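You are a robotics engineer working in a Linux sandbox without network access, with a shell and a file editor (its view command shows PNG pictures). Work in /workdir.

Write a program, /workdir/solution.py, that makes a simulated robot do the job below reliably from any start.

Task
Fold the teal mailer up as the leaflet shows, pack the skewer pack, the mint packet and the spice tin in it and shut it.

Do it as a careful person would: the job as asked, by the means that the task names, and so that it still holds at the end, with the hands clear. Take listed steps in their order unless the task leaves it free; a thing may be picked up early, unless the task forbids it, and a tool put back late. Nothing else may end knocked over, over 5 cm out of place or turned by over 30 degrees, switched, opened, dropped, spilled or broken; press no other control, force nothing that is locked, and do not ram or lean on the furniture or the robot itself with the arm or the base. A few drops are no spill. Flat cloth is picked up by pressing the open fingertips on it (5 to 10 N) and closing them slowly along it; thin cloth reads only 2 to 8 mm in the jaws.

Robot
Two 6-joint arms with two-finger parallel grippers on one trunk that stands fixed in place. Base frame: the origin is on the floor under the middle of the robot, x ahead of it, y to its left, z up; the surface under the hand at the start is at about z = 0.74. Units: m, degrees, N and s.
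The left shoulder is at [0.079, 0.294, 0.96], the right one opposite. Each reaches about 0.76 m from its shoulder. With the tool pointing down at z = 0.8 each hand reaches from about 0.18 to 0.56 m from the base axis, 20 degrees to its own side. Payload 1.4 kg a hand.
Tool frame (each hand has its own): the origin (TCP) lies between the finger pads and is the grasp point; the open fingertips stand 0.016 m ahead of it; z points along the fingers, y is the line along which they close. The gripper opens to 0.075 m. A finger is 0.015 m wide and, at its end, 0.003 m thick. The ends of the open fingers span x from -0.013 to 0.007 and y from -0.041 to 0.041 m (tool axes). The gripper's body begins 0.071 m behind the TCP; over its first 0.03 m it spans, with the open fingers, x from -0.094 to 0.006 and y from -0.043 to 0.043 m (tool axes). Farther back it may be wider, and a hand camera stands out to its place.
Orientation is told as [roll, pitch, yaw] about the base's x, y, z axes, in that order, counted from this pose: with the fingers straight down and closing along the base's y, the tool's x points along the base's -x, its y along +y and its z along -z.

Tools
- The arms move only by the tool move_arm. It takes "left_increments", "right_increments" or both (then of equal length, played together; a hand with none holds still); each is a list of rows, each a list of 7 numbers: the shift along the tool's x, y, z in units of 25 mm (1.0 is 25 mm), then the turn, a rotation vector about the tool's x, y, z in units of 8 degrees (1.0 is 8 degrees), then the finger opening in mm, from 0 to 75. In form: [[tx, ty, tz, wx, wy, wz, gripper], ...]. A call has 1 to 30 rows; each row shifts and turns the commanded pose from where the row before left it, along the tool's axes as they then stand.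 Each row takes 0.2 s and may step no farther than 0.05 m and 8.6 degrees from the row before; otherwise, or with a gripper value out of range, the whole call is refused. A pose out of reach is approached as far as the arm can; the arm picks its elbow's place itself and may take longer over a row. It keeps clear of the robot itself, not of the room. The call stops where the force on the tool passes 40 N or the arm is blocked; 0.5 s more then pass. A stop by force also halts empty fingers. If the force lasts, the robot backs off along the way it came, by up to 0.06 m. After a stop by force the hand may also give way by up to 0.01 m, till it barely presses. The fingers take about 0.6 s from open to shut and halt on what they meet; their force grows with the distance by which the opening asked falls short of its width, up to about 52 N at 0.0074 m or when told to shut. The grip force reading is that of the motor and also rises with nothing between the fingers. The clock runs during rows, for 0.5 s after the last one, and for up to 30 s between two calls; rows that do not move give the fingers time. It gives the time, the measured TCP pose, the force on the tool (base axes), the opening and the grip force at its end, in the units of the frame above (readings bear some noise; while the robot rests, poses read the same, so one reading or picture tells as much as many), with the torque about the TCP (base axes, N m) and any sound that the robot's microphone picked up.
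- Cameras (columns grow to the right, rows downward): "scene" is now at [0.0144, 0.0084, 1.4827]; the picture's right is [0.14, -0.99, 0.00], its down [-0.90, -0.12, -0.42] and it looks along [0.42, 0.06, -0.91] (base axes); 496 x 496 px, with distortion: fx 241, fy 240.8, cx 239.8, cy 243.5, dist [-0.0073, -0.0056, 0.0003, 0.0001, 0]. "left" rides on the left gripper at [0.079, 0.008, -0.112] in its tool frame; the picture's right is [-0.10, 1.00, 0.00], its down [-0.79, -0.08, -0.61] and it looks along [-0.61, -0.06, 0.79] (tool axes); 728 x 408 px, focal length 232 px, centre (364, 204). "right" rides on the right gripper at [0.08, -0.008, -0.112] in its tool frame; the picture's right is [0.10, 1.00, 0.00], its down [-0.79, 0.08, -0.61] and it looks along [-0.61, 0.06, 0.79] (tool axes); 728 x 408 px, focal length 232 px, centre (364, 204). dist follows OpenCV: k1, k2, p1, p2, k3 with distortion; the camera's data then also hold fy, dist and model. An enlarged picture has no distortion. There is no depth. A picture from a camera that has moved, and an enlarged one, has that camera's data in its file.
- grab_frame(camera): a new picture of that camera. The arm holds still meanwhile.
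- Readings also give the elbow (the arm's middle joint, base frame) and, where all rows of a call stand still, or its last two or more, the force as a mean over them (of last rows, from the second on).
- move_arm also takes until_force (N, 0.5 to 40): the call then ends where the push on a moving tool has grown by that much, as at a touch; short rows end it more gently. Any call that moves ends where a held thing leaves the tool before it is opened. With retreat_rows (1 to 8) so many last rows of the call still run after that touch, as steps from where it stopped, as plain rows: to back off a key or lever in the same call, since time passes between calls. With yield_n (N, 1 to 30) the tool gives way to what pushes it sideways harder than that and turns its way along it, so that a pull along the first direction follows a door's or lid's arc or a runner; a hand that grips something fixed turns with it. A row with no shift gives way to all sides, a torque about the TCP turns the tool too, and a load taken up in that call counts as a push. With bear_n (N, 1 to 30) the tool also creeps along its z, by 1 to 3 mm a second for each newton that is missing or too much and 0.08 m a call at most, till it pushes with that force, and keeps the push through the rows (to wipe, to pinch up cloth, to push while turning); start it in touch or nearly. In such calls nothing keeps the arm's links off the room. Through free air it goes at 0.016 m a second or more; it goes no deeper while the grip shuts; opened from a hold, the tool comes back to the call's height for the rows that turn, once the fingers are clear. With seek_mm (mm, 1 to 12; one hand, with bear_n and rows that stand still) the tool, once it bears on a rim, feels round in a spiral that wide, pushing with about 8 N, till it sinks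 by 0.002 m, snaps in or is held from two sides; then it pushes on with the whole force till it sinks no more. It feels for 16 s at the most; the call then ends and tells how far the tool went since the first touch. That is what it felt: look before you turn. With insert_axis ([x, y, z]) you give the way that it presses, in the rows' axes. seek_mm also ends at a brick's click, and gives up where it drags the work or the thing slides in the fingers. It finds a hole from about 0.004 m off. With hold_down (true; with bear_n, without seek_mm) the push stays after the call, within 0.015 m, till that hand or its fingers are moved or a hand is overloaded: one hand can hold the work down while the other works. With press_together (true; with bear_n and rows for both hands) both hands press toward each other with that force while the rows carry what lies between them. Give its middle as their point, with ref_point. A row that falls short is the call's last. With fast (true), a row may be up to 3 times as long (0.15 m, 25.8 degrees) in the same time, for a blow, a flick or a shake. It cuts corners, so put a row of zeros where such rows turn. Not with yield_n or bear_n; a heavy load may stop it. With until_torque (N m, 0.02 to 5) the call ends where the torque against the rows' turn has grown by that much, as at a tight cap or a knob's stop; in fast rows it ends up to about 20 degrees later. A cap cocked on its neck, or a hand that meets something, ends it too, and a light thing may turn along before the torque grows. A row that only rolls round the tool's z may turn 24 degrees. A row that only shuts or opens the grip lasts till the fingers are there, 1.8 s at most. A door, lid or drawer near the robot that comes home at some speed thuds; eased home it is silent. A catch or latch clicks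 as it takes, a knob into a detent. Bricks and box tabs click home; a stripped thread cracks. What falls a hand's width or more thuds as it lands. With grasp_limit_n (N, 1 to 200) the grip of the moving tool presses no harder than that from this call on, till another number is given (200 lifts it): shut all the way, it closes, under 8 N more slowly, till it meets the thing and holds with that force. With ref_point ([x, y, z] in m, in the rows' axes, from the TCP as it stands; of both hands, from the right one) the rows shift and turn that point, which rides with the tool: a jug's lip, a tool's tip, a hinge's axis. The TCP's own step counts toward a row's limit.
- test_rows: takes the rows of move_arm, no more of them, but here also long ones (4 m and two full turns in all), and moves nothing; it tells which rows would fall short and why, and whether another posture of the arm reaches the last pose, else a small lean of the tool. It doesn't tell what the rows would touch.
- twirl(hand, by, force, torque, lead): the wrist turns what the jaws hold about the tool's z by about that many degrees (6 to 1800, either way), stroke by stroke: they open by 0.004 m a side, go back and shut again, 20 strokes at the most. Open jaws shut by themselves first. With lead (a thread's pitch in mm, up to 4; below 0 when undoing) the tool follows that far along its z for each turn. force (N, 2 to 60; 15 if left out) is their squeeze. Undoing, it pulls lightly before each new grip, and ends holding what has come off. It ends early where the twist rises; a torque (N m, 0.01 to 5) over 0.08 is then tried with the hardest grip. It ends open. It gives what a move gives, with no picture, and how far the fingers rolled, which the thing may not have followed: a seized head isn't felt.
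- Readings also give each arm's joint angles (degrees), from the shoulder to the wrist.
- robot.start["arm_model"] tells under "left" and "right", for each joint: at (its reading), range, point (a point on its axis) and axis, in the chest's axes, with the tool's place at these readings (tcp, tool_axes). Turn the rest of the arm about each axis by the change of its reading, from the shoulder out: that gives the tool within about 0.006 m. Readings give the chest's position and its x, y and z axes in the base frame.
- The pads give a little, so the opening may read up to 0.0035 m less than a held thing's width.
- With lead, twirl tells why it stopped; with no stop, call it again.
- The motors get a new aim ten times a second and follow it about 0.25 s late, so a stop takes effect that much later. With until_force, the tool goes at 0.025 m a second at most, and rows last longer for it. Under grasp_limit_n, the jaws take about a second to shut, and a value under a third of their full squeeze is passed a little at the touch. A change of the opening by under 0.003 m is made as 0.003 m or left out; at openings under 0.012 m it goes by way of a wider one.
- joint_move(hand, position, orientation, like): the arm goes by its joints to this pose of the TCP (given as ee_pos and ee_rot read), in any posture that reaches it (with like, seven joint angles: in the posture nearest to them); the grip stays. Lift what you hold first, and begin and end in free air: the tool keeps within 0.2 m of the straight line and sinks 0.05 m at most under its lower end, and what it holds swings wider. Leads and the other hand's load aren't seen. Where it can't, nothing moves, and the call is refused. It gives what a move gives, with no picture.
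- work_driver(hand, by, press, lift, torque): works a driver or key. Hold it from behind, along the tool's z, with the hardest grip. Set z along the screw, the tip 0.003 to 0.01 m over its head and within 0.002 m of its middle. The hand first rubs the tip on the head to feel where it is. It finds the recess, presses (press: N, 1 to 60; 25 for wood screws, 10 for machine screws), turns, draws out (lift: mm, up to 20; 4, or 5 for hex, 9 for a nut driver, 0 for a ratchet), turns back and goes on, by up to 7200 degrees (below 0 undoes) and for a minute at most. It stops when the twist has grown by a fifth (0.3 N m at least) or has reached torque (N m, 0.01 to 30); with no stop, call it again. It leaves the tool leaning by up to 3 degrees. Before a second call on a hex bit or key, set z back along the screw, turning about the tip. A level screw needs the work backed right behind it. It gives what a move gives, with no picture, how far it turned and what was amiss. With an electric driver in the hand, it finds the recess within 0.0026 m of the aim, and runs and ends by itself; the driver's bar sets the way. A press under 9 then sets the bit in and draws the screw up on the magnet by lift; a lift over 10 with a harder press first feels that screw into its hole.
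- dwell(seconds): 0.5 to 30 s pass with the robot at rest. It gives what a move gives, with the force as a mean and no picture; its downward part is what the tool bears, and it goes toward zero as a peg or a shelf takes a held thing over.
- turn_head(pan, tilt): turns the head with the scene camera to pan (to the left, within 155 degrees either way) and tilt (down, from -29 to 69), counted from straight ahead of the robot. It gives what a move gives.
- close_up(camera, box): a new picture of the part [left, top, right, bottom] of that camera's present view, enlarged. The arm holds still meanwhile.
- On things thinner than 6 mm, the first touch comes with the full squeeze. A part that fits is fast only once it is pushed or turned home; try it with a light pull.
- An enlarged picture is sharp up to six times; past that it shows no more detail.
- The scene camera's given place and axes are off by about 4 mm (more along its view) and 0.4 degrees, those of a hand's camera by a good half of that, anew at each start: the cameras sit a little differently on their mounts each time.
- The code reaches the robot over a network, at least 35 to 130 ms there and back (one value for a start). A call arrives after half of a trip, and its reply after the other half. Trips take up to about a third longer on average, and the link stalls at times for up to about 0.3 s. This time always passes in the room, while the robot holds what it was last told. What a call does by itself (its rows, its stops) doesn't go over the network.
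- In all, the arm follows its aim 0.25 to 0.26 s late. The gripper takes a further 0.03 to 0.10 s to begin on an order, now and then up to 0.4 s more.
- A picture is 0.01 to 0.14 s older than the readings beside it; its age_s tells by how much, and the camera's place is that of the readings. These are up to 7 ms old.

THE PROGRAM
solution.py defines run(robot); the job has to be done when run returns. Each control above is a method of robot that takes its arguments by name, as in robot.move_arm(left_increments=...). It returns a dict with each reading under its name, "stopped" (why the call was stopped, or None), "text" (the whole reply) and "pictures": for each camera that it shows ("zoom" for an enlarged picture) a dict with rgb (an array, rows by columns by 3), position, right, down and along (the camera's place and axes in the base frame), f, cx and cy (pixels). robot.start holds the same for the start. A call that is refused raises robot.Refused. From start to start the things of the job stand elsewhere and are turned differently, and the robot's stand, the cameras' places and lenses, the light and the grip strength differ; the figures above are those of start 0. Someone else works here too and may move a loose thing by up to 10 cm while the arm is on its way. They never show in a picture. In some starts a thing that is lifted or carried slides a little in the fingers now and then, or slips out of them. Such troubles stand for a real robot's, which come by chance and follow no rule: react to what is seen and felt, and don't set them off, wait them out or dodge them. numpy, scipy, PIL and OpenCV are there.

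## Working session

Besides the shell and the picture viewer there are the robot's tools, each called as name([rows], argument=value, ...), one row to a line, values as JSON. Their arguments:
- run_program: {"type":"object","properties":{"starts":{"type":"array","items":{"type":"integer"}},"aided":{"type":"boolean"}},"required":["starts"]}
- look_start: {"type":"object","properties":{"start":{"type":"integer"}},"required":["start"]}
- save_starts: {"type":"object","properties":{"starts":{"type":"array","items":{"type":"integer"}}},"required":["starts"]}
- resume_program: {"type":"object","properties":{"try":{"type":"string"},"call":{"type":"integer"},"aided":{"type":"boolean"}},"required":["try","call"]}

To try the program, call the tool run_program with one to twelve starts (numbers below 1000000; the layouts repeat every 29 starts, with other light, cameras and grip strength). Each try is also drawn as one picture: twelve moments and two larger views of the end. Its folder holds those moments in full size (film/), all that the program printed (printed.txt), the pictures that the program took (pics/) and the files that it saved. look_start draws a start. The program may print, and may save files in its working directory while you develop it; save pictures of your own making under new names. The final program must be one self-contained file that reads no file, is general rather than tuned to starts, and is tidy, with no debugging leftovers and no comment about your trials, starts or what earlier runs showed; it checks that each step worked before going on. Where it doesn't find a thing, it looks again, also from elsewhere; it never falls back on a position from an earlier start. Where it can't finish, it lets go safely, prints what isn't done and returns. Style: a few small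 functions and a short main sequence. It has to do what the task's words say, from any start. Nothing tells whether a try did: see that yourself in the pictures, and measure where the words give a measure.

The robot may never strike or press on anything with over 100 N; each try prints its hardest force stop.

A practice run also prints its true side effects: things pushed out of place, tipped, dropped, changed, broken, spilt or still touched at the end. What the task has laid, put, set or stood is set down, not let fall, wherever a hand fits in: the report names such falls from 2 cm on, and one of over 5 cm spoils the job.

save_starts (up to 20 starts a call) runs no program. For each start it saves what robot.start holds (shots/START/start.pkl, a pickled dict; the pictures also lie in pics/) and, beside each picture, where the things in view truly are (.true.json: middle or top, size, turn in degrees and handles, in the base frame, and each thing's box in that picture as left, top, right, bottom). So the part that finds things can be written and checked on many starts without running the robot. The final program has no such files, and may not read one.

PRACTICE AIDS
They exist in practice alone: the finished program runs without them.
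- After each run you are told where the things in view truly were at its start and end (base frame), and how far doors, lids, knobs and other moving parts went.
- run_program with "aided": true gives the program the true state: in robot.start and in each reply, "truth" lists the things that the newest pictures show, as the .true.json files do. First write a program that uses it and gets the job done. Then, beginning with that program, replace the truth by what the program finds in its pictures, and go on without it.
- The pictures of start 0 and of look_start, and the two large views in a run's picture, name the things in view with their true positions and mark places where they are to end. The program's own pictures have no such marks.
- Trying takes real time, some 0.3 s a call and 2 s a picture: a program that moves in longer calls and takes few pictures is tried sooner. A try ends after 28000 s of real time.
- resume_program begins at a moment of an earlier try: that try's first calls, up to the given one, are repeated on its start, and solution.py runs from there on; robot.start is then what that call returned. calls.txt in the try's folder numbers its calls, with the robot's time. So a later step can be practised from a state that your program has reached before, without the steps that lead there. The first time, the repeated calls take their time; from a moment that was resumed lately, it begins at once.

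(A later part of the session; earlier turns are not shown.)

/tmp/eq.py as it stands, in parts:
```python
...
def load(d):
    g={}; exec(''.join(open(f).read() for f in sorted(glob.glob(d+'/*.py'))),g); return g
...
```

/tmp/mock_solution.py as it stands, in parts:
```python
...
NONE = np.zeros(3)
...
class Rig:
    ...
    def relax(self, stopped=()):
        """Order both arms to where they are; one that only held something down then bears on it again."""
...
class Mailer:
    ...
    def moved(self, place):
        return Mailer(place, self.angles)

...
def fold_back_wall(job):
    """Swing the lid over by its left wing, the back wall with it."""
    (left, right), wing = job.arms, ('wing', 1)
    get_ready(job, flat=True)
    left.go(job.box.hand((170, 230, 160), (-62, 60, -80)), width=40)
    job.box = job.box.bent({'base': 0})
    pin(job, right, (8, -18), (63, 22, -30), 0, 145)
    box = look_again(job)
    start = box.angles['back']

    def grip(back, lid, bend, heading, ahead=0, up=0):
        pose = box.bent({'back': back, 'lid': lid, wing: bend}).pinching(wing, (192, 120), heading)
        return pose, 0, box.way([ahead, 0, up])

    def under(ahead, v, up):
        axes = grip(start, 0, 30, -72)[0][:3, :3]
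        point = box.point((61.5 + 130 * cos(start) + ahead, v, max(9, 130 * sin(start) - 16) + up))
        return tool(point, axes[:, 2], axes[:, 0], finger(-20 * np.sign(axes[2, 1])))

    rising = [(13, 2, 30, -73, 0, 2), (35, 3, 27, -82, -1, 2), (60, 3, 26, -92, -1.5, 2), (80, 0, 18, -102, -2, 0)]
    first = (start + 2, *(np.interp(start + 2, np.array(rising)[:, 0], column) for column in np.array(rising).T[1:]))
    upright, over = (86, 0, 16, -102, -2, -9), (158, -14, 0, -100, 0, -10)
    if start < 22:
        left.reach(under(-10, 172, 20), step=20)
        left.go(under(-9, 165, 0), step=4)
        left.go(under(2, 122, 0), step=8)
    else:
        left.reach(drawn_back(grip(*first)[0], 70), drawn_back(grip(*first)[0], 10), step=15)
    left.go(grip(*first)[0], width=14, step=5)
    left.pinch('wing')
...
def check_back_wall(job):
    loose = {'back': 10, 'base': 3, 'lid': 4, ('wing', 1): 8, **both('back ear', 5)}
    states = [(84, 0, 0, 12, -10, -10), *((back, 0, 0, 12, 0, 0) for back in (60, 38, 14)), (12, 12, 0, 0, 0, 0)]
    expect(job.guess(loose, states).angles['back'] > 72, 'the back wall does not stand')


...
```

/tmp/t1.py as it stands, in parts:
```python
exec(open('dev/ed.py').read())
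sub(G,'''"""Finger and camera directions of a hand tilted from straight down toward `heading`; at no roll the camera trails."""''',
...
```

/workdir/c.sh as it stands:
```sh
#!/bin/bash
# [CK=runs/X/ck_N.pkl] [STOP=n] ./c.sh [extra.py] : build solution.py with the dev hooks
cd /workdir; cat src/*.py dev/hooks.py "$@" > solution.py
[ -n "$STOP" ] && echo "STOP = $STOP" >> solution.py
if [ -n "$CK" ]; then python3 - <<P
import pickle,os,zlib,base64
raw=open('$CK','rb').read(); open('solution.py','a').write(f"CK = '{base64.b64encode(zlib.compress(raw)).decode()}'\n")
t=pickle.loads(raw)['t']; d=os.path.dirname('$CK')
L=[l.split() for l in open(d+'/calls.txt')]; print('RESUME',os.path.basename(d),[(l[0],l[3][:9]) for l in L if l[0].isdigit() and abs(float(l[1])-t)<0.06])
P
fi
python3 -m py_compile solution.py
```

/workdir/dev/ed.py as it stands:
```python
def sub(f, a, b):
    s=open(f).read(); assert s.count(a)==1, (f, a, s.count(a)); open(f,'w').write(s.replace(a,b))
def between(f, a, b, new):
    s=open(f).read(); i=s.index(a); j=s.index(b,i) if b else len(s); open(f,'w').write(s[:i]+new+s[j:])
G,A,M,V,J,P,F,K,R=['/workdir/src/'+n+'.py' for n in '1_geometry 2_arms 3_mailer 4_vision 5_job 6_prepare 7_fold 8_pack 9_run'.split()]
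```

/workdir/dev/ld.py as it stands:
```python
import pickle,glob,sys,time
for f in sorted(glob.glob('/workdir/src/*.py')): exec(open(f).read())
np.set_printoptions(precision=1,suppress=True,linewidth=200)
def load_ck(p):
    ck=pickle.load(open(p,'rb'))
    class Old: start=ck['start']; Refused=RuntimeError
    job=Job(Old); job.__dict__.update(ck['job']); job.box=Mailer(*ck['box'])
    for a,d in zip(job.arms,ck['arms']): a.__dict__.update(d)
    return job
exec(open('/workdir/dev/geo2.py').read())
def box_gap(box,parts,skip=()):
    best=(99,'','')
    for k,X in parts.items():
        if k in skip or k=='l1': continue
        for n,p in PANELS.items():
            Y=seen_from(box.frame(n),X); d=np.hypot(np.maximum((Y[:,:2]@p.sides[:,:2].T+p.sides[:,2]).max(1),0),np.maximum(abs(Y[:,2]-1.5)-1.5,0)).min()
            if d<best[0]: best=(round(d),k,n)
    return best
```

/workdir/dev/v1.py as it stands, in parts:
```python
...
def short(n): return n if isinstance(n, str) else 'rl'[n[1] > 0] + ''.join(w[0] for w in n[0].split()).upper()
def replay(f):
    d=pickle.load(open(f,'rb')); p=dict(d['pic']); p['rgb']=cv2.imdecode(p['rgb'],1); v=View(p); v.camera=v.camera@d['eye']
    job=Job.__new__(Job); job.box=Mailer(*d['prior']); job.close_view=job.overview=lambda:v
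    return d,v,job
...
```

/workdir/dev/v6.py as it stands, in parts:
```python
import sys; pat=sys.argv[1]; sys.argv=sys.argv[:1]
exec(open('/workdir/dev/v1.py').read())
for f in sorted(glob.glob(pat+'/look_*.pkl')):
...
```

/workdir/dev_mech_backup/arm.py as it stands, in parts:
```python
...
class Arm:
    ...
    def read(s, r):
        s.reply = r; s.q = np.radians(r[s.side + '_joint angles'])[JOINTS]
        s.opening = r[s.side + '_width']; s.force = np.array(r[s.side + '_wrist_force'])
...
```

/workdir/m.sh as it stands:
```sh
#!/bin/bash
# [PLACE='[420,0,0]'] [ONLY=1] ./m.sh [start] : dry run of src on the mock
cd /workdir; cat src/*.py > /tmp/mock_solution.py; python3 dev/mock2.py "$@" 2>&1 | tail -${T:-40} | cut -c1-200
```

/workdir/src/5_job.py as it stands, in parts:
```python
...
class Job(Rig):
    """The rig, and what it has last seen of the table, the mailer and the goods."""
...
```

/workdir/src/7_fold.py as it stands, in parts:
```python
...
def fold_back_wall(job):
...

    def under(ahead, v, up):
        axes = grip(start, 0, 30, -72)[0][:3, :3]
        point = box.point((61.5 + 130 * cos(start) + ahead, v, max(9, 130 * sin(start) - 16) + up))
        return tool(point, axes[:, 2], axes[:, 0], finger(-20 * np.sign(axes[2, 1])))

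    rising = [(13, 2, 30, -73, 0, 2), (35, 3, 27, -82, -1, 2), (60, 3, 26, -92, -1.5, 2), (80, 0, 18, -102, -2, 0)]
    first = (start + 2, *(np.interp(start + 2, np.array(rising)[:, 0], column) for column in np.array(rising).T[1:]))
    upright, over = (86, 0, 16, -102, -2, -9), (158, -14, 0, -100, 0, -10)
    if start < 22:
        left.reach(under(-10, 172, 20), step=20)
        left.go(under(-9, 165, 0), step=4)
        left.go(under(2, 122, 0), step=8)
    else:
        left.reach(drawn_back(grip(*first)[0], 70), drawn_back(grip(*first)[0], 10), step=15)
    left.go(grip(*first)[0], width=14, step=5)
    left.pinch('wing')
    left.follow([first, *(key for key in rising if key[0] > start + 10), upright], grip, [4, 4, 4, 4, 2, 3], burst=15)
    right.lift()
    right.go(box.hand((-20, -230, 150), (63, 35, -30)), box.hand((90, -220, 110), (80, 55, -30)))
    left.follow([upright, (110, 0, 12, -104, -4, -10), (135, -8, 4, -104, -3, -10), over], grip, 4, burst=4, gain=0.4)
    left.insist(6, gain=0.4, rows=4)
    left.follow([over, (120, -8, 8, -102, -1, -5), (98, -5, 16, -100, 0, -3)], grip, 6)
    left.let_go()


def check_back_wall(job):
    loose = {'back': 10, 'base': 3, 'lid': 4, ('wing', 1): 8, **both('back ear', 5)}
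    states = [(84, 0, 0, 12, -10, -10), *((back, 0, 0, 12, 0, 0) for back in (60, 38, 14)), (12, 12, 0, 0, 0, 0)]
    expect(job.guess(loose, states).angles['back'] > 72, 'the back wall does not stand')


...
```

```bash
cd /workdir && awk '/STEP 4/,/STEP 5/' runs/102_start125/log.txt | grep -v 'reach:' | cut -c1-190 | head -48; echo; awk '/STEP 4/,/STEP 5/' runs/100_start44/log.txt | grep -v 'reach:' | cut -c1-190 | sed -n 5,36p
```

```text
296 STEP 4 fold the back wall
  302 stand_by:876<get_ready:1151 L p-42,215,141 e-2,0,1 w0 F7,2,0 R p-40,-213,139 e0,2,-1 w0 F7,-1,0 |
  304 fold_back_wall:1261 L p169,229,157 e-1,-1,-3 w40 F-10,-4,0 |
  307 pin:1163<fold_back_wall:1263 R p10,-17,155 e2,1,5 w0 F-9,-7,-3 |
  313 press:290<pin:1164 R p5,-22,1 e-3,-4,-4 w0 F1,2,19 | lO=0 base=0
313 LOOK look_again:1170<fold_back_wall:1264 [421.4  24.1   3.2] d-2,-9,0 front=84 back=16 | 
  319 fold_back_wall:1281 L p176,157,38 e3,2,2 w40 F-10,1,5 |
  321 fold_back_wall:1282 L p188,114,38 e4,2,3 w40 F-10,0,4 |
  322 fold_back_wall:1285 L p183,115,54 e2,-1,-3 w14 F9,0,-7 | back=23 lW=12
  324 pinch:301<fold_back_wall:1286 L p181,115,56 e1,-2,-1 w2 F6,-1,1 | back=20 lW=28 x=422
  327 follow:323<fold_back_wall:1287 L p96,116,123 e1,-1,-5 w2 F11,-2,-8 | back=70 lid=-2 lW=22
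  329 follow:323<fold_back_wall:1287 L p63,119,124 e0,0,-9 w2 F9,0,1 | back=84 lid=0 lW=15
  330 ease:294<lift:297 R p8,-19,5 e0,-1,0 w0 F-2,-2,5 |
  332 lift:298<fold_back_wall:1288 R p18,-12,108 e10,6,3 w0 F0,-1,-3 | back=77 lid=7 lW=11 x=414 y=29 yaw=8
  334 fold_back_wall:1289 R p97,-223,107 e7,-3,-3 w0 F-8,3,0 |
  336 follow:323<fold_back_wall:1290 L p11,118,111 e-22,-1,-18 w7 F1,0,1 q-2,27,134,-28,20,-41 sent-1,28,136,-27,22,-42 | back=75 x=375 y=20 yaw=13
  337 follow:323<fold_back_wall:1290 L p-9,115,108 e-15,-4,-12 w2 F0,0,12 | back=83 lid=23 lO=2 lW=6 x=366 yaw=6 base=2
  339 follow:323<fold_back_wall:1290 L p-27,114,104 e-10,-6,-2 w2 F-1,0,12 | back=92 lid=27 lW=8 x=355 y=25 yaw=0 base=0
  340 follow:323<fold_back_wall:1290 L p-41,115,96 e-5,-5,8 w2 F-1,1,13 | front=83 back=98 lid=36 lW=6 x=352 yaw=-2
  341 follow:323<fold_back_wall:1290 L p-36,116,84 e16,-4,21 w2 F-3,-3,14 q-3,46,150,-73,9,-96 sent-4,49,151,-65,18,-94 | back=89 lid=66 lW=3 y=27
  343 insist:284<fold_back_wall:1291 L p-39,115,83 e14,-5,20 w2 F1,-3,16 q-3,46,151,-72,9,-97 sent-4,49,153,-60,19,-92 |
  344 insist:284<fold_back_wall:1291 L p-40,116,83 e12,-4,20 w2 F2,-6,14 |
  345 insist:284<fold_back_wall:1291 L p-44,117,83 e8,-3,19 w2 F2,-5,14 | back=93 lid=62 x=350
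  347 insist:284<fold_back_wall:1291 L p-46,116,82 e6,-4,19 w2 F1,-2,18 |
  348 insist:284<fold_back_wall:1291 L p-47,117,83 e6,-3,19 w2 F0,-3,17 | back=95 lid=60 lW=5 yaw=-4
  349 insist:284<fold_back_wall:1291 L p-52,118,82 e1,-2,19 w2 F-1,-1,20 | back=100 lid=54 x=348 y=29
  353 follow:323<fold_back_wall:1292 L p39,123,115 e-2,4,-16 w2 F-6,2,2 | back=53 lid=31 lW=14 x=380 y=26 yaw=8 base=6
  354 ease:294<let_go:309 L p43,123,118 e2,4,-13 w2 F-3,1,2 | x=388
  356 let_go:310<fold_back_wall:1293 L p43,123,118 e3,4,-13 w40 F1,0,0 | back=50 lO=0 lW=12 x=385 y=23 yaw=11 base=0
  357 let_go:311<fold_back_wall:1293 L p30,175,146 e6,-1,6 w40 F1,-2,-4 |
357 LOOK check_back_wall:1299 [383.1  14.5  10.8] d-2,-9,0 front=82 back=62(50) lid=18(31) lBE=-7(1) lW=3(12) rBE=-7(0) | 
TROUBLE the back wall does not stand check_back_wall:1299
  366 ease:294<retreat:1812 L p93,172,148 e6,-2,7 w40 F1,-2,-4 |
  368 in_place:371<grip:306 L p92,171,148 e6,-2,7 w75 F0,0,-1 |
  369 retreat:1815 L p93,208,146 e12,1,0 w75 F-4,-5,1 |
  370 in_place:371<grip:306 L p81,207,142 e0,-1,-3 w75 F-5,-5,2 |
  371 retreat:1815 L p82,243,151 e7,1,0 w75 F-4,-6,2 |
  372 ease:294<lift:297 L p77,242,152 e1,1,0 w75 F-3,-8,1 |
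  373 lift:298<retreat:1818 L p79,243,210 e3,2,8 w75 F2,-4,-2 |
  374 ease:294<retreat:1812 R p107,-228,113 e7,-1,3 w0 F-5,2,1 |
  375 in_place:371<grip:306 R p105,-227,113 e6,1,3 w14 F-8,3,-1 |
  376 retreat:1815 R p93,-258,127 e3,-3,-3 w14 F-1,1,-4 |
  377 in_place:371<grip:306 R p92,-257,129 e1,-2,-1 w56 F-2,0,-4 |
  378 retreat:1815 R p85,-283,147 e3,-1,-3 w56 F-1,1,-4 |
  379 ease:294<lift:297 R p83,-283,147 e2,-1,-3 w56 F0,0,-5 |
  380 lift:298<retreat:1818 R p91,-285,206 e9,-3,6 w56 F0,1,-3 |
  387 stand_back:869<retreat:1820 L p-99,524,213 e33,-32,-5 w75 F0,0,-4 q-62,7,100,77,80,-14 sent-68,3,99,77,91,1 R p-284,-496,211 e43,-3,-7 w56 F4,-5,2 q-61,8,98,74,84,-14 sent-68,3,102,76,
  388 stand_back:869<retreat:1820 L p-132,551,225 e0,-5,7 w75 F1,0,-3 R p-327,-489,220 e1,4,1 w56 F2,-6,3 |

  302 press:281<pin:1117 R p-1,-21,1 e-9,-3,-4 w0 F-4,-4,21 | x=417 base=0
302 LOOK look_again:1123<fold_back_wall:1215 [413.1  13.7   4. ] d-4,3,0 front=83 back=14 | 
  310 fold_back_wall:1231 L p176,154,40 e2,-1,7 w40 F-8,1,4 |
  312 fold_back_wall:1232 L p188,113,40 e2,1,7 w40 F-10,2,4 |
  314 fold_back_wall:1235 L p183,115,53 e2,-1,-1 w14 F8,-1,-6 | back=23 lO=0 lW=11
  315 pinch:292<fold_back_wall:1236 L p181,114,57 e0,-2,3 w2 F8,-1,-6 | back=19 lW=28
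  319 follow:314<fold_back_wall:1237 L p94,117,123 e-1,-1,-5 w2 F10,-3,-10 | back=71 lid=-2 lW=22
  321 follow:314<fold_back_wall:1237 L p58,119,122 e-4,0,-10 w2 F9,-2,0 | back=86 lW=15 x=414
  322 ease:285<lift:288 R p3,-21,5 e-6,-3,0 w0 F-2,-1,8 |
  323 lift:289<fold_back_wall:1238 R p18,-11,107 e9,7,2 w0 F-1,0,-3 | back=75 lid=8 lW=10 x=398 y=4 yaw=10
  326 fold_back_wall:1239 R p92,-224,100 e2,-4,-10 w0 F-7,2,0 |
  327 follow:314<fold_back_wall:1240 L p16,119,121 e-17,0,-8 w2 F5,2,4 | lO=2 lW=6 x=387 base=2
  329 follow:314<fold_back_wall:1240 L p-8,118,115 e-13,-2,-5 w2 F-1,3,14 | back=94 lid=16 lW=9 x=372 y=8 yaw=4
  330 follow:314<fold_back_wall:1240 L p-31,115,106 e-15,-5,-1 w2 F-1,3,10 | back=113 lid=7 lO=0 x=369 yaw=-1 base=0
  332 follow:314<fold_back_wall:1240 L p-49,116,85 e-13,-4,-2 w2 F-2,2,10 | back=135 lid=-3 lW=6 x=379 y=5
  333 follow:314<fold_back_wall:1240 L p-38,116,71 e15,-4,8 w2 F-3,0,13 | back=138 lid=10 lBE=-4 lW=2 rBE=-4 x=400
  334 insist:276<fold_back_wall:1241 L p-42,117,68 e11,-3,4 w2 F0,-4,9 | back=141 lBE=-8 rBE=-8
  336 insist:276<fold_back_wall:1241 L p-43,118,67 e9,-2,3 w2 F3,-3,10 | lid=7 lBE=-12 rBE=-12
  337 insist:276<fold_back_wall:1241 L p-44,120,66 e8,0,2 w2 F2,-3,6 | back=143 lBE=-14 rBE=-14 y=7
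  338 insist:276<fold_back_wall:1241 L p-46,122,66 e6,2,2 w2 F4,-3,7 | lid=4 lBE=-16 rBE=-16 y=9
  340 insist:276<fold_back_wall:1241 L p-46,122,65 e6,2,2 w2 F2,-4,6 |
  341 insist:276<fold_back_wall:1241 L p-46,122,65 e6,2,1 w2 F1,-6,4 | lBE=-18 rBE=-18
  344 follow:314<fold_back_wall:1242 L p42,119,122 e2,0,-8 w2 F-5,0,2 | lBE=-5 lO=2 lW=15 rBE=-5 x=408 yaw=5 base=3
  345 ease:285<let_go:300 L p43,120,123 e2,1,-7 w2 F-3,-1,-1 |
  346 let_go:301<fold_back_wall:1243 L p43,119,123 e2,0,-8 w40 F-3,0,1 | lO=0 lW=10 base=0
  348 let_go:302<fold_back_wall:1243 L p31,175,151 e7,-1,11 w40 F2,-2,-4 |
348 LOOK check_back_wall:1248 [403.   11.5   5.3] d-4,2,-1 front=81 back=84(144) lid=4 lBE=-7 lW=10 rBE=-7 | 
348 STEP 5 centre the mailer
```

```bash
cd /workdir && cat > /tmp/e.py <<'E'
exec(open('dev/ed.py').read())
sub(F,"upright, over = (86, 0, 16, -102, -2, -9)","upright, over = (86, 0, 16, -102, -2, -15)")
sub(F,"(110, 0, 12, -104, -4, -10), (135","(110, 0, 12, -104, -3, -14), (135")
E
python3 /tmp/e.py; PLACE='[430,30,0]' STEPS='[4]' ./m.sh 0 2>&1 | tail -5; echo "TRIES=1" > /tmp/t1.py; CK=runs/102_start125/ck_4.pkl STOP=5 ./c.sh /tmp/t1.py
```

```text
0 edge 204 at [430.  30.   0.]
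The mailer is folded, packed and shut.
mock ok 58 s
RESUME 102_start125 [('203', 'move_arm')]
```

resume_program(try="102_start125", call=203, aided=true)

```text
start 125: the program ran to its end; ended at 356 s after 39 calls; force stops 0; side effects: none; picture: runs/107_start125/film.png
truly, at the start (base frame, m): teal mailer middle [0.476, 0.097, 0.741], turned -56.0 degrees; skewer pack middle [0.321, -0.259, 0.748], turned -145.0 degrees; teal mailer inside top [0.479, 0.099, 0.743], turned -56.0 degrees; mint packet middle [0.425, 0.354, 0.748], turned 98.0 degrees; spice tin middle [0.381, 0.456, 0.748], turned 173.0 degrees; teal mailer left inner wall middle [0.354, 0.275, 0.741], turned to 0.0 degrees (shut 90.0, open 0.0); teal mailer left wall top middle [0.376, 0.244, 0.741], turned to 0.0 degrees (shut 90.0, open 0.0); teal mailer left outer wall middle [0.398, 0.212, 0.741], turned to 0.0 degrees (shut 90.0, open 0.0); teal mailer left back ear middle [0.483, 0.256, 0.741], turned to 0.0 degrees (shut 90.0, open 0.0); teal mailer left front ear middle [0.325, 0.148, 0.741], turned to -0.0 degrees (shut 90.0, open 0.0); teal mailer front wall middle [0.396, 0.042, 0.741], turned to 0.0 degrees (shut 90.0, open 0.0); teal mailer left lid wing middle [0.569, 0.303, 0.741], turned to 0.0 degrees (shut 90.0, open 0.0); teal mailer right front ear middle [0.468, -0.063, 0.741], turned to 0.0 degrees (shut 90.0, open 0.0); teal mailer back wall middle [0.556, 0.151, 0.741], turned to 0.0 degrees (shut 90.0, open 0.0); teal mailer lid middle [0.635, 0.205, 0.741], turned to 0.0 degrees (shut 90.0, open 0.0); teal mailer right outer wall middle [0.554, -0.018, 0.741], turned to 0.0 degrees (shut 90.0, open 0.0)
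truly, at the end (base frame, m): teal mailer middle [0.411, 0.027, 0.741], turned -83.0 degrees; skewer pack middle [0.342, -0.409, 0.748], turned -146.0 degrees; teal mailer inside top [0.415, 0.028, 0.743], turned -83.0 degrees; mint packet middle [0.492, 0.458, 0.748], turned 101.0 degrees; spice tin middle [0.381, 0.463, 0.748], turned -179.0 degrees; teal mailer left lid wing middle [0.477, 0.155, 0.871], turned to 12.6 degrees (shut 90.0, open 0.0); teal mailer right lid wing middle [0.512, -0.08, 0.87], turned to 0.5 degrees (shut 90.0, open 0.0); teal mailer left back ear middle [0.463, 0.162, 0.775], turned to -0.7 degrees (shut 90.0, open 0.0); teal mailer right back ear middle [0.495, -0.091, 0.775], turned to -1.0 degrees (shut 90.0, open 0.0); teal mailer right inner wall middle [0.438, -0.187, 0.742], turned to -0.3 degrees (shut 90.0, open 0.0); teal mailer left inner wall middle [0.384, 0.242, 0.743], turned to 1.1 degrees (shut 90.0, open 0.0); teal mailer left wall top middle [0.389, 0.204, 0.742], turned to 1.0 degrees (shut 90.0, open 0.0); teal mailer right wall top middle [0.433, -0.149, 0.742], turned to -0.2 degrees (shut 90.0, open 0.0); teal mailer left outer wall middle [0.394, 0.165, 0.742], turned to 0.1 degrees (shut 90.0, open 0.0); teal mailer left front ear middle [0.33, 0.146, 0.775], turned to -0.2 degrees (shut 90.0, open 0.0); teal mailer right outer wall middle [0.428, -0.111, 0.742], turned to 0.2 degrees (shut 90.0, open 0.0)
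truly, parts that move: teal mailer left inner wall turns from 90 (shut) to 0 (open) degrees: 0 at the start, 0 to 1.8 on the way, 1.1 at the end; teal mailer left wall top turns from 90 (shut) to 0 (open) degrees: 0 at the start, -0.1 to 2 on the way, 1 at the end; teal mailer left outer wall turns from 90 (shut) to 0 (open) degrees: 0 at the start, 0 to 2.3 on the way, 0.1 at the end; teal mailer left back ear turns from 90 (shut) to 0 (open) degrees: 0 at the start, -5.9 to 1 on the way, -0.7 at the end; teal mailer left front ear turns from 90 (shut) to 0 (open) degrees: -0 at the start, -11 to -0 on the way, -0.2 at the end; teal mailer front wall turns from 90 (shut) to 0 (open) degrees: 0 at the start, -0.3 to 141.6 on the way, 82.8 at the end; teal mailer left lid wing turns from 90 (shut) to 0 (open) degrees: 0 at the start, 0 to 28.4 on the way, 12.6 at the end; teal mailer right front ear turns from 90 (shut) to 0 (open) degrees: 0 at the start, -11 to 0 on the way, -1 at the end
Not done: centre the mailer, fold the left ears, fold the right ears, square the walls up, lock the left wall, lock the right wall, pack the skewer pack, pack the mint packet, pack the spice tin, fold the tuck flap, fold the left wing, fold the right wing, shut the lid
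```

```bash
cd /workdir && awk '/STEP 4/,/STEP 5/' runs/107_start125/log.txt | grep -v 'reach:' | cut -c1-170 | sed -n 9,36p
```

```text
  322 fold_back_wall:1286 L p178,114,48 e-3,-2,-8 w14 F8,-1,-6 | back=22 lW=12
  323 pinch:301<fold_back_wall:1287 L p176,113,50 e-4,-3,-6 w2 F7,0,1 | back=19 lW=28
  327 follow:323<fold_back_wall:1288 L p92,117,116 e-2,-1,-12 w2 F10,-3,-10 | back=70 lid=-3 lW=22 yaw=5
  329 follow:323<fold_back_wall:1288 L p59,121,116 e-4,2,-17 w2 F8,-3,6 | back=83 lid=1 lW=15 x=418
  330 ease:294<lift:297 R p6,-18,5 e-3,0,0 w0 F-4,-2,5 |
  331 lift:298<fold_back_wall:1289 R p16,-11,107 e7,7,2 w0 F1,-1,-3 |
  334 fold_back_wall:1290 R p94,-226,105 e4,-6,-5 w0 F-8,2,-1 | y=35
  336 follow:323<fold_back_wall:1291 L p21,120,114 e-12,0,-15 w2 F5,-1,6 | lid=-4 lW=10 x=413 yaw=8
  337 follow:323<fold_back_wall:1291 L p-18,120,90 e-24,0,-30 w5 F0,-1,9 q-2,30,145,-46,20,-51 sent-2,32,147,-40,22,-50 | back=121 lid=-13 lW=15 x=388 y=33 yaw=-2
  338 follow:323<fold_back_wall:1291 L p-27,120,90 e-10,1,-16 w2 F2,0,6 | back=118 lid=-2 lW=13 x=375
  340 follow:323<fold_back_wall:1291 L p-42,120,79 e-6,0,-8 w2 F0,1,8 | back=128 lid=0 lW=9 x=373 yaw=-4
  341 follow:323<fold_back_wall:1291 L p-47,120,65 e5,0,2 w2 F-3,1,9 | back=136 lid=8 lBE=-2 lW=6 rBE=-2 x=375 y=29 yaw=-6
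  342 insist:284<fold_back_wall:1292 L p-48,120,64 e4,0,1 w2 F-2,1,9 | lBE=-4 rBE=-4
  344 insist:284<fold_back_wall:1292 L p-49,120,64 e4,0,0 w2 F-2,-3,6 | back=138
  345 insist:284<fold_back_wall:1292 L p-50,120,63 e3,0,0 w2 F-2,-4,3 | lBE=-6 rBE=-6
  346 insist:284<fold_back_wall:1292 L p-49,120,64 e3,0,1 w2 F1,2,6 |
  348 insist:284<fold_back_wall:1292 L p-49,120,64 e4,0,0 w2 F0,-2,6 | lid=6
  349 insist:284<fold_back_wall:1292 L p-50,120,63 e3,0,0 w2 F0,-2,4 |
  352 follow:323<fold_back_wall:1293 L p37,122,115 e-4,4,-16 w2 F-5,1,2 | lid=2 lBE=-1 lO=2 lT=2 lI=2 lW=17 rBE=-1 x=410 yaw=4 base=7
  353 ease:294<let_go:309 L p39,122,117 e-2,3,-14 w2 F-4,1,2 | lW=15 x=415 y=25 yaw=6
  355 let_go:310<fold_back_wall:1294 L p39,123,117 e-2,4,-14 w40 F-1,0,0 | lid=0 lO=0 lW=12 x=412 y=28 base=0
  356 let_go:311<fold_back_wall:1294 L p29,175,146 e5,-1,6 w40 F0,-3,-5 |
356 LOOK check_back_wall:1300 [409.7  19.1   6.9] d-1,-8,0 front=82 back=79(138) lW=12 rBE=-3 | 
```

```bash
cd /workdir && cat > /tmp/e.py <<'E'
exec(open('dev/ed.py').read())
sub(F,"upright, over = (86, 0, 16, -102, -2, -15)","upright, over = (86, 0, 16, -102, -2, -14)")
sub(F,"(110, 0, 12, -104, -3, -14), (135, -8, 4, -104, -3, -10), over], grip, 4, burst=4, gain=0.4)","(110, 0, 12, -104, 0, -13), (135, -8, 4, -104, 0, -11), over], grip, 4, burst=4)")
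E
python3 /tmp/e.py; CK=runs/102_start125/ck_4.pkl STOP=5 ./c.sh /tmp/t1.py
```

```text
RESUME 102_start125 [('203', 'move_arm')]
```

resume_program(try="102_start125", call=203, aided=true)

```text
start 125: the program ran to its end; ended at 355 s after 37 calls; force stops 0; side effects: none; picture: runs/108_start125/film.png
truly, at the start (base frame, m): teal mailer middle [0.476, 0.097, 0.741], turned -56.0 degrees; skewer pack middle [0.321, -0.259, 0.748], turned -145.0 degrees; teal mailer inside top [0.479, 0.099, 0.743], turned -56.0 degrees; mint packet middle [0.425, 0.354, 0.748], turned 98.0 degrees; spice tin middle [0.381, 0.456, 0.748], turned 173.0 degrees; teal mailer left inner wall middle [0.354, 0.275, 0.741], turned to 0.0 degrees (shut 90.0, open 0.0); teal mailer left wall top middle [0.376, 0.244, 0.741], turned to 0.0 degrees (shut 90.0, open 0.0); teal mailer left outer wall middle [0.398, 0.212, 0.741], turned to 0.0 degrees (shut 90.0, open 0.0); teal mailer left back ear middle [0.483, 0.256, 0.741], turned to 0.0 degrees (shut 90.0, open 0.0); teal mailer left front ear middle [0.325, 0.148, 0.741], turned to -0.0 degrees (shut 90.0, open 0.0); teal mailer front wall middle [0.396, 0.042, 0.741], turned to 0.0 degrees (shut 90.0, open 0.0); teal mailer left lid wing middle [0.569, 0.303, 0.741], turned to 0.0 degrees (shut 90.0, open 0.0); teal mailer right front ear middle [0.468, -0.063, 0.741], turned to 0.0 degrees (shut 90.0, open 0.0); teal mailer back wall middle [0.556, 0.151, 0.741], turned to 0.0 degrees (shut 90.0, open 0.0); teal mailer lid middle [0.635, 0.205, 0.741], turned to 0.0 degrees (shut 90.0, open 0.0); teal mailer right outer wall middle [0.554, -0.018, 0.741], turned to 0.0 degrees (shut 90.0, open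 0.0)
truly, at the end (base frame, m): teal mailer middle [0.408, 0.033, 0.741], turned -86.0 degrees; skewer pack middle [0.342, -0.409, 0.748], turned -146.0 degrees; teal mailer inside top [0.412, 0.033, 0.743], turned -86.0 degrees; mint packet middle [0.492, 0.458, 0.748], turned 101.0 degrees; spice tin middle [0.381, 0.463, 0.748], turned -179.0 degrees; teal mailer left lid wing middle [0.47, 0.156, 0.873], turned to 12.0 degrees (shut 90.0, open 0.0); teal mailer right lid wing middle [0.491, -0.08, 0.872], turned to 0.5 degrees (shut 90.0, open 0.0); teal mailer left back ear middle [0.468, 0.165, 0.775], turned to -6.2 degrees (shut 90.0, open 0.0); teal mailer right back ear middle [0.485, -0.089, 0.775], turned to -6.2 degrees (shut 90.0, open 0.0); teal mailer left wall top middle [0.396, 0.211, 0.742], turned to 0.6 degrees (shut 90.0, open 0.0); teal mailer left inner wall middle [0.393, 0.249, 0.743], turned to 0.2 degrees (shut 90.0, open 0.0); teal mailer right inner wall middle [0.423, -0.182, 0.742], turned to 0.0 degrees (shut 90.0, open 0.0); teal mailer left outer wall middle [0.399, 0.172, 0.742], turned to 0.2 degrees (shut 90.0, open 0.0); teal mailer right wall top middle [0.421, -0.144, 0.742], turned to 0.0 degrees (shut 90.0, open 0.0); teal mailer left front ear middle [0.334, 0.156, 0.775], turned to -0.2 degrees (shut 90.0, open 0.0); teal mailer right outer wall middle [0.418, -0.106, 0.742], turned to 0.0 degrees (shut 90.0, open 0.0)
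truly, parts that move: teal mailer left inner wall turns from 90 (shut) to 0 (open) degrees: 0 at the start, 0 to 0.2 on the way, 0.2 at the end; teal mailer left wall top turns from 90 (shut) to 0 (open) degrees: 0 at the start, 0 to 0.7 on the way, 0.6 at the end; teal mailer left outer wall turns from 90 (shut) to 0 (open) degrees: 0 at the start, 0 to 2.2 on the way, 0.2 at the end; teal mailer left back ear turns from 90 (shut) to 0 (open) degrees: 0 at the start, -18.8 to 1 on the way, -6.2 at the end; teal mailer left front ear turns from 90 (shut) to 0 (open) degrees: -0 at the start, -0.2 to -0 on the way, -0.2 at the end; teal mailer front wall turns from 90 (shut) to 0 (open) degrees: 0 at the start, 0 to 84 on the way, 83 at the end; teal mailer left lid wing turns from 90 (shut) to 0 (open) degrees: 0 at the start, 0 to 28.4 on the way, 12 at the end; teal mailer right front ear turns from 90 (shut) to 0 (open) degrees: 0 at the start, -1 to 0 on the way, -1 at the end
Not done: centre the mailer, fold the left ears, fold the right ears, square the walls up, lock the left wall, lock the right wall, pack the skewer pack, pack the mint packet, pack the spice tin, fold the tuck flap, fold the left wing, fold the right wing, shut the lid
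```

```bash
cd /workdir && awk '/STEP 4/,/STEP 5/' runs/108_start125/log.txt | grep -v 'reach:' | cut -c1-170 | sed -n 10,36p
```

```text
  322 pinch:301<fold_back_wall:1287 L p178,114,52 e-3,-2,-4 w2 F7,-2,0 | back=19 lW=28
  325 follow:323<fold_back_wall:1288 L p92,117,118 e-2,0,-10 w2 F11,-2,-9 | back=70 lid=-2 lW=22 x=420
  327 follow:323<fold_back_wall:1288 L p59,121,118 e-4,2,-14 w2 F7,-2,5 | back=84 lid=0 lW=15 yaw=5
  328 ease:294<lift:297 R p5,-18,5 e-4,0,0 w0 F-2,-1,7 |
  330 lift:298<fold_back_wall:1289 R p17,-9,111 e7,8,6 w0 F0,-1,-2 |
  332 fold_back_wall:1290 R p89,-225,104 e-1,-5,-6 w0 F-7,3,-1 | back=78 lid=6 lW=12 x=414 y=31 yaw=8
  334 follow:323<fold_back_wall:1291 L p24,120,117 e-9,1,-12 w2 F5,-1,7 | lW=7 x=410 y=28 yaw=11
  335 follow:323<fold_back_wall:1291 L p0,121,113 e-5,1,-7 w2 F-2,-1,15 | lid=9 lO=2 lW=4 base=2
  336 follow:323<fold_back_wall:1291 L p-27,120,100 e-11,0,-6 w2 F-2,0,12 | back=120 lid=-1 lW=8 x=395 y=33 yaw=2 base=0
  338 follow:323<fold_back_wall:1291 L p-47,119,82 e-11,-1,-6 w2 F-1,1,11 | back=136 lid=-5 lBE=-2 lO=0 lW=5 rBE=-2 y=31 yaw=0
  339 follow:323<fold_back_wall:1291 L p-55,118,68 e-3,-2,5 w2 F-3,1,13 | back=140 lid=7 lBE=-8 rBE=-8 x=391 y=29 yaw=-3
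  341 insist:284<fold_back_wall:1292 L p-56,119,66 e-4,-1,3 w2 F-4,-2,9 | back=142 lid=5 lBE=-12 rBE=-12
  342 insist:284<fold_back_wall:1292 L p-57,119,65 e-4,-1,2 w2 F-5,-1,9 | lBE=-15 rBE=-15
  344 insist:284<fold_back_wall:1292 L p-57,118,65 e-5,-2,2 w2 F-5,-2,7 | back=144 lid=3
  345 insist:284<fold_back_wall:1292 L p-57,119,64 e-5,-1,1 w2 F-6,0,8 | lBE=-17 rBE=-17
  346 insist:284<fold_back_wall:1292 L p-57,118,64 e-4,-2,1 w2 F-6,-1,7 | lid=1
  348 insist:284<fold_back_wall:1292 L p-57,118,65 e-5,-2,1 w2 F-5,2,8 | lBE=-19 rBE=-19
  350 follow:323<fold_back_wall:1293 L p36,121,119 e-5,2,-11 w2 F-6,0,4 | lBE=-6 lO=2 lW=16 rBE=-6 x=408 y=33 yaw=3 base=3
  351 ease:294<let_go:309 L p38,121,120 e-3,3,-11 w2 F-4,1,1 |
  353 let_go:310<fold_back_wall:1294 L p38,122,121 e-2,3,-10 w40 F-1,2,0 | lO=0 lW=12 base=0
  355 let_go:311<fold_back_wall:1294 L p28,176,143 e4,1,3 w40 F1,-4,-5 |
355 LOOK check_back_wall:1300 [406.8  24.8   3.8] d-1,-8,0 front=83 back=84(144) lBE=-8 lW=12 rBE=-8 | 
```

```bash
cd /workdir && cat dev/v1.py; cat > /tmp/e.py <<'E'
exec(open('dev/ed.py').read())
sub(F,"upright, over = (86, 0, 16, -102, -2, -14)","upright, over = (86, 0, 16, -102, -2, -15)")
sub(F,"""    start = box.angles['back']

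    def grip(back, lid,""","""    start, kink = box.angles['back'], box.angles['lid']

    def grip(back, lid,""")
sub(F,"""    first = (start + 2, *(np.interp(start + 2, np.array(rising)[:, 0], column) for column in np.array(rising).T[1:]))
""","""    backs, _, *columns = np.transpose(rising)
    first = (start + 2, kink + 2, *(np.interp(start + kink + 2, backs, column) for column in columns))
""")
sub(F,"""    states = [(84, 0, 0, 12, -10, -10), *((back, 0, 0, 12, 0, 0) for back in (60, 38, 14)), (12, 12, 0, 0, 0, 0)]
""","""    short = [(back, 0, lid, 12, 0, 0) for back, lid in ((60, 0), (38, 0), (14, 0), (62, 15), (50, 30), (45, 55))]
    states = [(84, 0, 0, 12, -10, -10), *short, (12, 12, 0, 0, 0, 0)]
""")
E
python3 /tmp/e.py; cat src/*.py > /tmp/mock_solution.py; python3 dev/v1.py 'runs/10[0278]*' check_back all 2>&1 | cut -c1-200
```

```text
"""replay saved looks: python3 dev/v1.py 'runs/083*' pattern [all]"""
exec(open('/workdir/dev/ld.py').read())
def short(n): return n if isinstance(n, str) else 'rl'[n[1] > 0] + ''.join(w[0] for w in n[0].split()).upper()
def replay(f):
    d=pickle.load(open(f,'rb')); p=dict(d['pic']); p['rgb']=cv2.imdecode(p['rgb'],1); v=View(p); v.camera=v.camera@d['eye']
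    job=Job.__new__(Job); job.box=Mailer(*d['prior']); job.close_view=job.overview=lambda:v
    return d,v,job
if __name__=='__main__' and len(sys.argv)>2:
  for f in sorted(glob.glob(sys.argv[1]+'/look_*.pkl')):
    d=pickle.load(open(f,'rb'))
    if not re.search(sys.argv[2],d['where']): continue
    d,v,job=replay(f); a,k=d['args']; t=time.time(); T=d['true']
    try: job.look(*a,**k); ok=''
    except Trouble: ok='FAIL'
    b=job.box; L=dict(a[0]) if a else {}
    print(f[5:-4],d['where'][:14],ok,f'{time.time()-t:.0f}s',(b.place-[T['x'],T['y'],T['yaw']]).round(),' '.join(f"{short(n)}={b.angles[n]:.0f}({T.get(short(n),0):.0f})" for n in L if len(sys.argv)>3 or abs(b.angles[n]-T.get(short(n),0))>3))
100_start20/look_0543 check_back_wal  3s [-5. -6. -0.] back=83(85) base=1(0) lid=1(1) lW=11(12) lBE=-7(-6) rBE=-7(-6)
100_start32/look_0374 check_back_wal  3s [-7. -1.  0.] back=82(84) base=1(0) lid=2(1) lW=12(12) lBE=-3(-1) rBE=-3(-1)
100_start33/look_0362 check_back_wal  3s [ 5.  1. -0.] back=81(141) base=1(0) lid=2(1) lW=12(12) lBE=-3(-1) rBE=-3(-1)
100_start36/look_0370 check_back_wal  3s [-6.  3.  0.] back=82(143) base=1(0) lid=1(0) lW=12(12) lBE=-3(-1) rBE=-3(-1)
100_start42/look_0370 check_back_wal  3s [ 1. -1. -0.] back=83(144) base=1(0) lid=2(1) lW=11(12) lBE=-6(-4) rBE=-7(-4)
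100_start43/look_0495 check_back_wal  3s [-9. -4.  1.] back=83(144) base=1(0) lid=2(1) lW=11(12) lBE=-6(-4) rBE=-6(-4)
100_start44/look_0348 check_back_wal  3s [-4.  2. -1.] back=84(144) base=1(0) lid=4(3) lW=10(11) lBE=-7(-5) rBE=-7(-5)
100_start55/look_0356 check_back_wal  3s [-3. -3. -0.] back=84(145) base=1(0) lid=2(1) lW=12(12) lBE=-8(-6) rBE=-8(-6)
102_start125/look_0357 check_back_wal  7s [-2. -9. -0.] back=62(50) base=1(0) lid=18(31) lW=3(12) lBE=-7(1) rBE=-7(0)
102_start125/look_0476 check_back_wal  7s [-1. -9. -0.] back=-7(42) base=1(0) lid=-7(59) lW=-0(5) lBE=5(1) rBE=4(0)
102_start125/look_0604 check_back_wal  3s [ -1. -10.   0.] back=88(45) base=1(0) lid=4(62) lW=6(5) lBE=-10(1) rBE=-10(0)
107_start125/look_0356 check_back_wal  3s [-1. -8. -0.] back=79(138) base=0(0) lid=1(0) lW=12(13) lBE=-2(-1) rBE=-3(-1)
108_start125/look_0355 check_back_wal  3s [-1. -8. -0.] back=84(144) base=0(0) lid=1(1) lW=12(12) lBE=-8(-6) rBE=-8(-6)
```

```bash
cd /workdir && cat > /tmp/v2.py <<'E'
import sys; sys.argv=sys.argv[:1]
exec(open('/workdir/dev/v1.py').read())
for f in sorted(glob.glob('runs/10[0278]*/look_*.pkl')):
    d=pickle.load(open(f,'rb'))
    if 'check_back' not in d['where']: continue
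    d,v,job=replay(f); t=time.time(); T=d['true']
    try: check_back_wall(job); ok='ok'
    except Trouble as e: ok=str(e)[:20]
    b=job.box
    print(f[5:-4],ok,f'{time.time()-t:.0f}s',(b.place-[T['x'],T['y'],T['yaw']]).round(),' '.join(f"{short(n)}={b.angles[n]:.0f}({T.get(short(n),0):.0f})" for n in ('back','lid','base')))
E
python3 /tmp/v2.py
```

```text
100_start20/look_0543 ok 4s [-5. -6. -0.] back=83(85) lid=1(1) base=1(0)
100_start32/look_0374 ok 5s [-7. -1.  0.] back=82(84) lid=2(1) base=1(0)
100_start33/look_0362 ok 5s [ 5.  1. -0.] back=81(141) lid=2(1) base=1(0)
100_start36/look_0370 ok 4s [-6.  3.  0.] back=82(143) lid=1(0) base=1(0)
100_start42/look_0370 ok 4s [ 1. -1. -0.] back=83(144) lid=2(1) base=1(0)
100_start43/look_0495 ok 4s [-9. -4.  1.] back=83(144) lid=2(1) base=1(0)
100_start44/look_0348 ok 4s [-4.  2. -1.] back=84(144) lid=4(3) base=1(0)
100_start55/look_0356 ok 4s [-3. -3. -0.] back=84(145) lid=2(1) base=1(0)
102_start125/look_0357 the back wall does n 12s [-2. -8. -0.] back=50(50) lid=32(31) base=1(0)
102_start125/look_0476 the back wall does n 11s [-1. -8. -0.] back=41(42) lid=61(59) base=0(0)
102_start125/look_0604 the back wall does n 4s [-1. -9.  0.] back=45(45) lid=62(62) base=0(0)
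107_start125/look_0356 ok 4s [-1. -8. -0.] back=79(138) lid=1(0) base=0(0)
108_start125/look_0355 ok 4s [-1. -8. -0.] back=84(144) lid=1(1) base=0(0)
```

```bash
cd /workdir && awk '$2>352 && $2<392' runs/102_start125/calls.txt | cut -c1-60; cat > /tmp/x4.py <<'E'
_r0=Job.__init__
def _r1(job,robot):
    _r0(job,robot)
    for a in job.arms: a.push=NONE; a.width=a.opening
    job.relax(); job.box=job.box.moved([383,15,11])
    with suppress(Trouble): check_back_wall(job)
Job.__init__=_r1
TRIES=2
E
CK=runs/102_start125/ck_4.pkl STOP=5 ./c.sh /tmp/x4.py
```

```text
236 352.6 s move_arm
237 353.6 s move_arm
238 355.5 s move_arm
239 356.9 s move_arm
240 356.9 s close_up
241 362.2 s close_up
242 365.9 s move_arm
243 367.8 s move_arm
244 368.8 s move_arm
245 369.9 s move_arm
246 370.9 s move_arm
247 371.8 s move_arm
248 372.8 s move_arm
249 373.7 s move_arm
250 375.1 s move_arm
251 376.0 s move_arm
252 377.4 s move_arm
253 378.3 s move_arm
254 379.3 s move_arm
255 380.3 s move_arm
256 386.9 s move_arm
257 388.3 s move_arm
258 390.2 s move_arm
259 390.2 s close_up
260 390.5 s close_up
261 390.6 s close_up
262 390.6 s close_up
263 390.7 s close_up
264 390.8 s close_up
265 390.9 s close_up
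266 391.1 s close_up
RESUME 102_start125 [('203', 'move_arm')]
```

resume_program(try="102_start125", call=257, aided=true)

```text
start 125: the program ran to its end; ended at 543 s after 101 calls; force stops 0; side effects: none; picture: runs/109_start125/film.png
truly, at the start (base frame, m): teal mailer middle [0.476, 0.097, 0.741], turned -56.0 degrees; skewer pack middle [0.321, -0.259, 0.748], turned -145.0 degrees; teal mailer inside top [0.479, 0.099, 0.743], turned -56.0 degrees; mint packet middle [0.425, 0.354, 0.748], turned 98.0 degrees; spice tin middle [0.381, 0.456, 0.748], turned 173.0 degrees; teal mailer left inner wall middle [0.354, 0.275, 0.741], turned to 0.0 degrees (shut 90.0, open 0.0); teal mailer left wall top middle [0.376, 0.244, 0.741], turned to 0.0 degrees (shut 90.0, open 0.0); teal mailer left outer wall middle [0.398, 0.212, 0.741], turned to 0.0 degrees (shut 90.0, open 0.0); teal mailer left back ear middle [0.483, 0.256, 0.741], turned to 0.0 degrees (shut 90.0, open 0.0); teal mailer left front ear middle [0.325, 0.148, 0.741], turned to -0.0 degrees (shut 90.0, open 0.0); teal mailer front wall middle [0.396, 0.042, 0.741], turned to 0.0 degrees (shut 90.0, open 0.0); teal mailer left lid wing middle [0.569, 0.303, 0.741], turned to 0.0 degrees (shut 90.0, open 0.0); teal mailer right front ear middle [0.468, -0.063, 0.741], turned to 0.0 degrees (shut 90.0, open 0.0); teal mailer back wall middle [0.556, 0.151, 0.741], turned to 0.0 degrees (shut 90.0, open 0.0); teal mailer lid middle [0.635, 0.205, 0.741], turned to 0.0 degrees (shut 90.0, open 0.0); teal mailer right outer wall middle [0.554, -0.018, 0.741], turned to 0.0 degrees (shut 90.0, open 0.0)
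truly, at the end (base frame, m): teal mailer middle [0.416, 0.035, 0.741], turned -87.0 degrees; skewer pack middle [0.342, -0.409, 0.748], turned -146.0 degrees; teal mailer inside top [0.42, 0.035, 0.743], turned -87.0 degrees; mint packet middle [0.492, 0.458, 0.748], turned 101.0 degrees; spice tin middle [0.381, 0.463, 0.748], turned -179.0 degrees
truly, parts that move: teal mailer left inner wall turns from 90 (shut) to 0 (open) degrees: 0 at the start, 0 to 0.2 on the way, 0.1 at the end; teal mailer left wall top turns from 90 (shut) to 0 (open) degrees: 0 at the start, 0 to 0.5 on the way, 0.5 at the end; teal mailer left outer wall turns from 90 (shut) to 0 (open) degrees: 0 at the start, 0 to 2.2 on the way, 0.2 at the end; teal mailer left back ear turns from 90 (shut) to 0 (open) degrees: 0 at the start, -27.8 to 1 on the way, -9.9 at the end; teal mailer left front ear turns from 90 (shut) to 0 (open) degrees: -0 at the start, -0.2 to -0 on the way, -0.2 at the end; teal mailer front wall turns from 90 (shut) to 0 (open) degrees: 0 at the start, 0 to 84 on the way, 82.7 at the end; teal mailer left lid wing turns from 90 (shut) to 0 (open) degrees: 0 at the start, 0 to 35.6 on the way, 9.8 at the end; teal mailer right front ear turns from 90 (shut) to 0 (open) degrees: 0 at the start, -1 to 0 on the way, -0.9 at the end
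the fingers missed the wing
the back wall does not stand
the fingers missed the wing
the back wall does not stand
Not done: fold the back wall, centre the mailer, fold the left ears, fold the right ears, square the walls up, lock the left wall, lock the right wall, pack the skewer pack, pack the mint packet, pack the spice tin, fold the tuck flap, fold the left wing, fold the right wing, shut the lid
```

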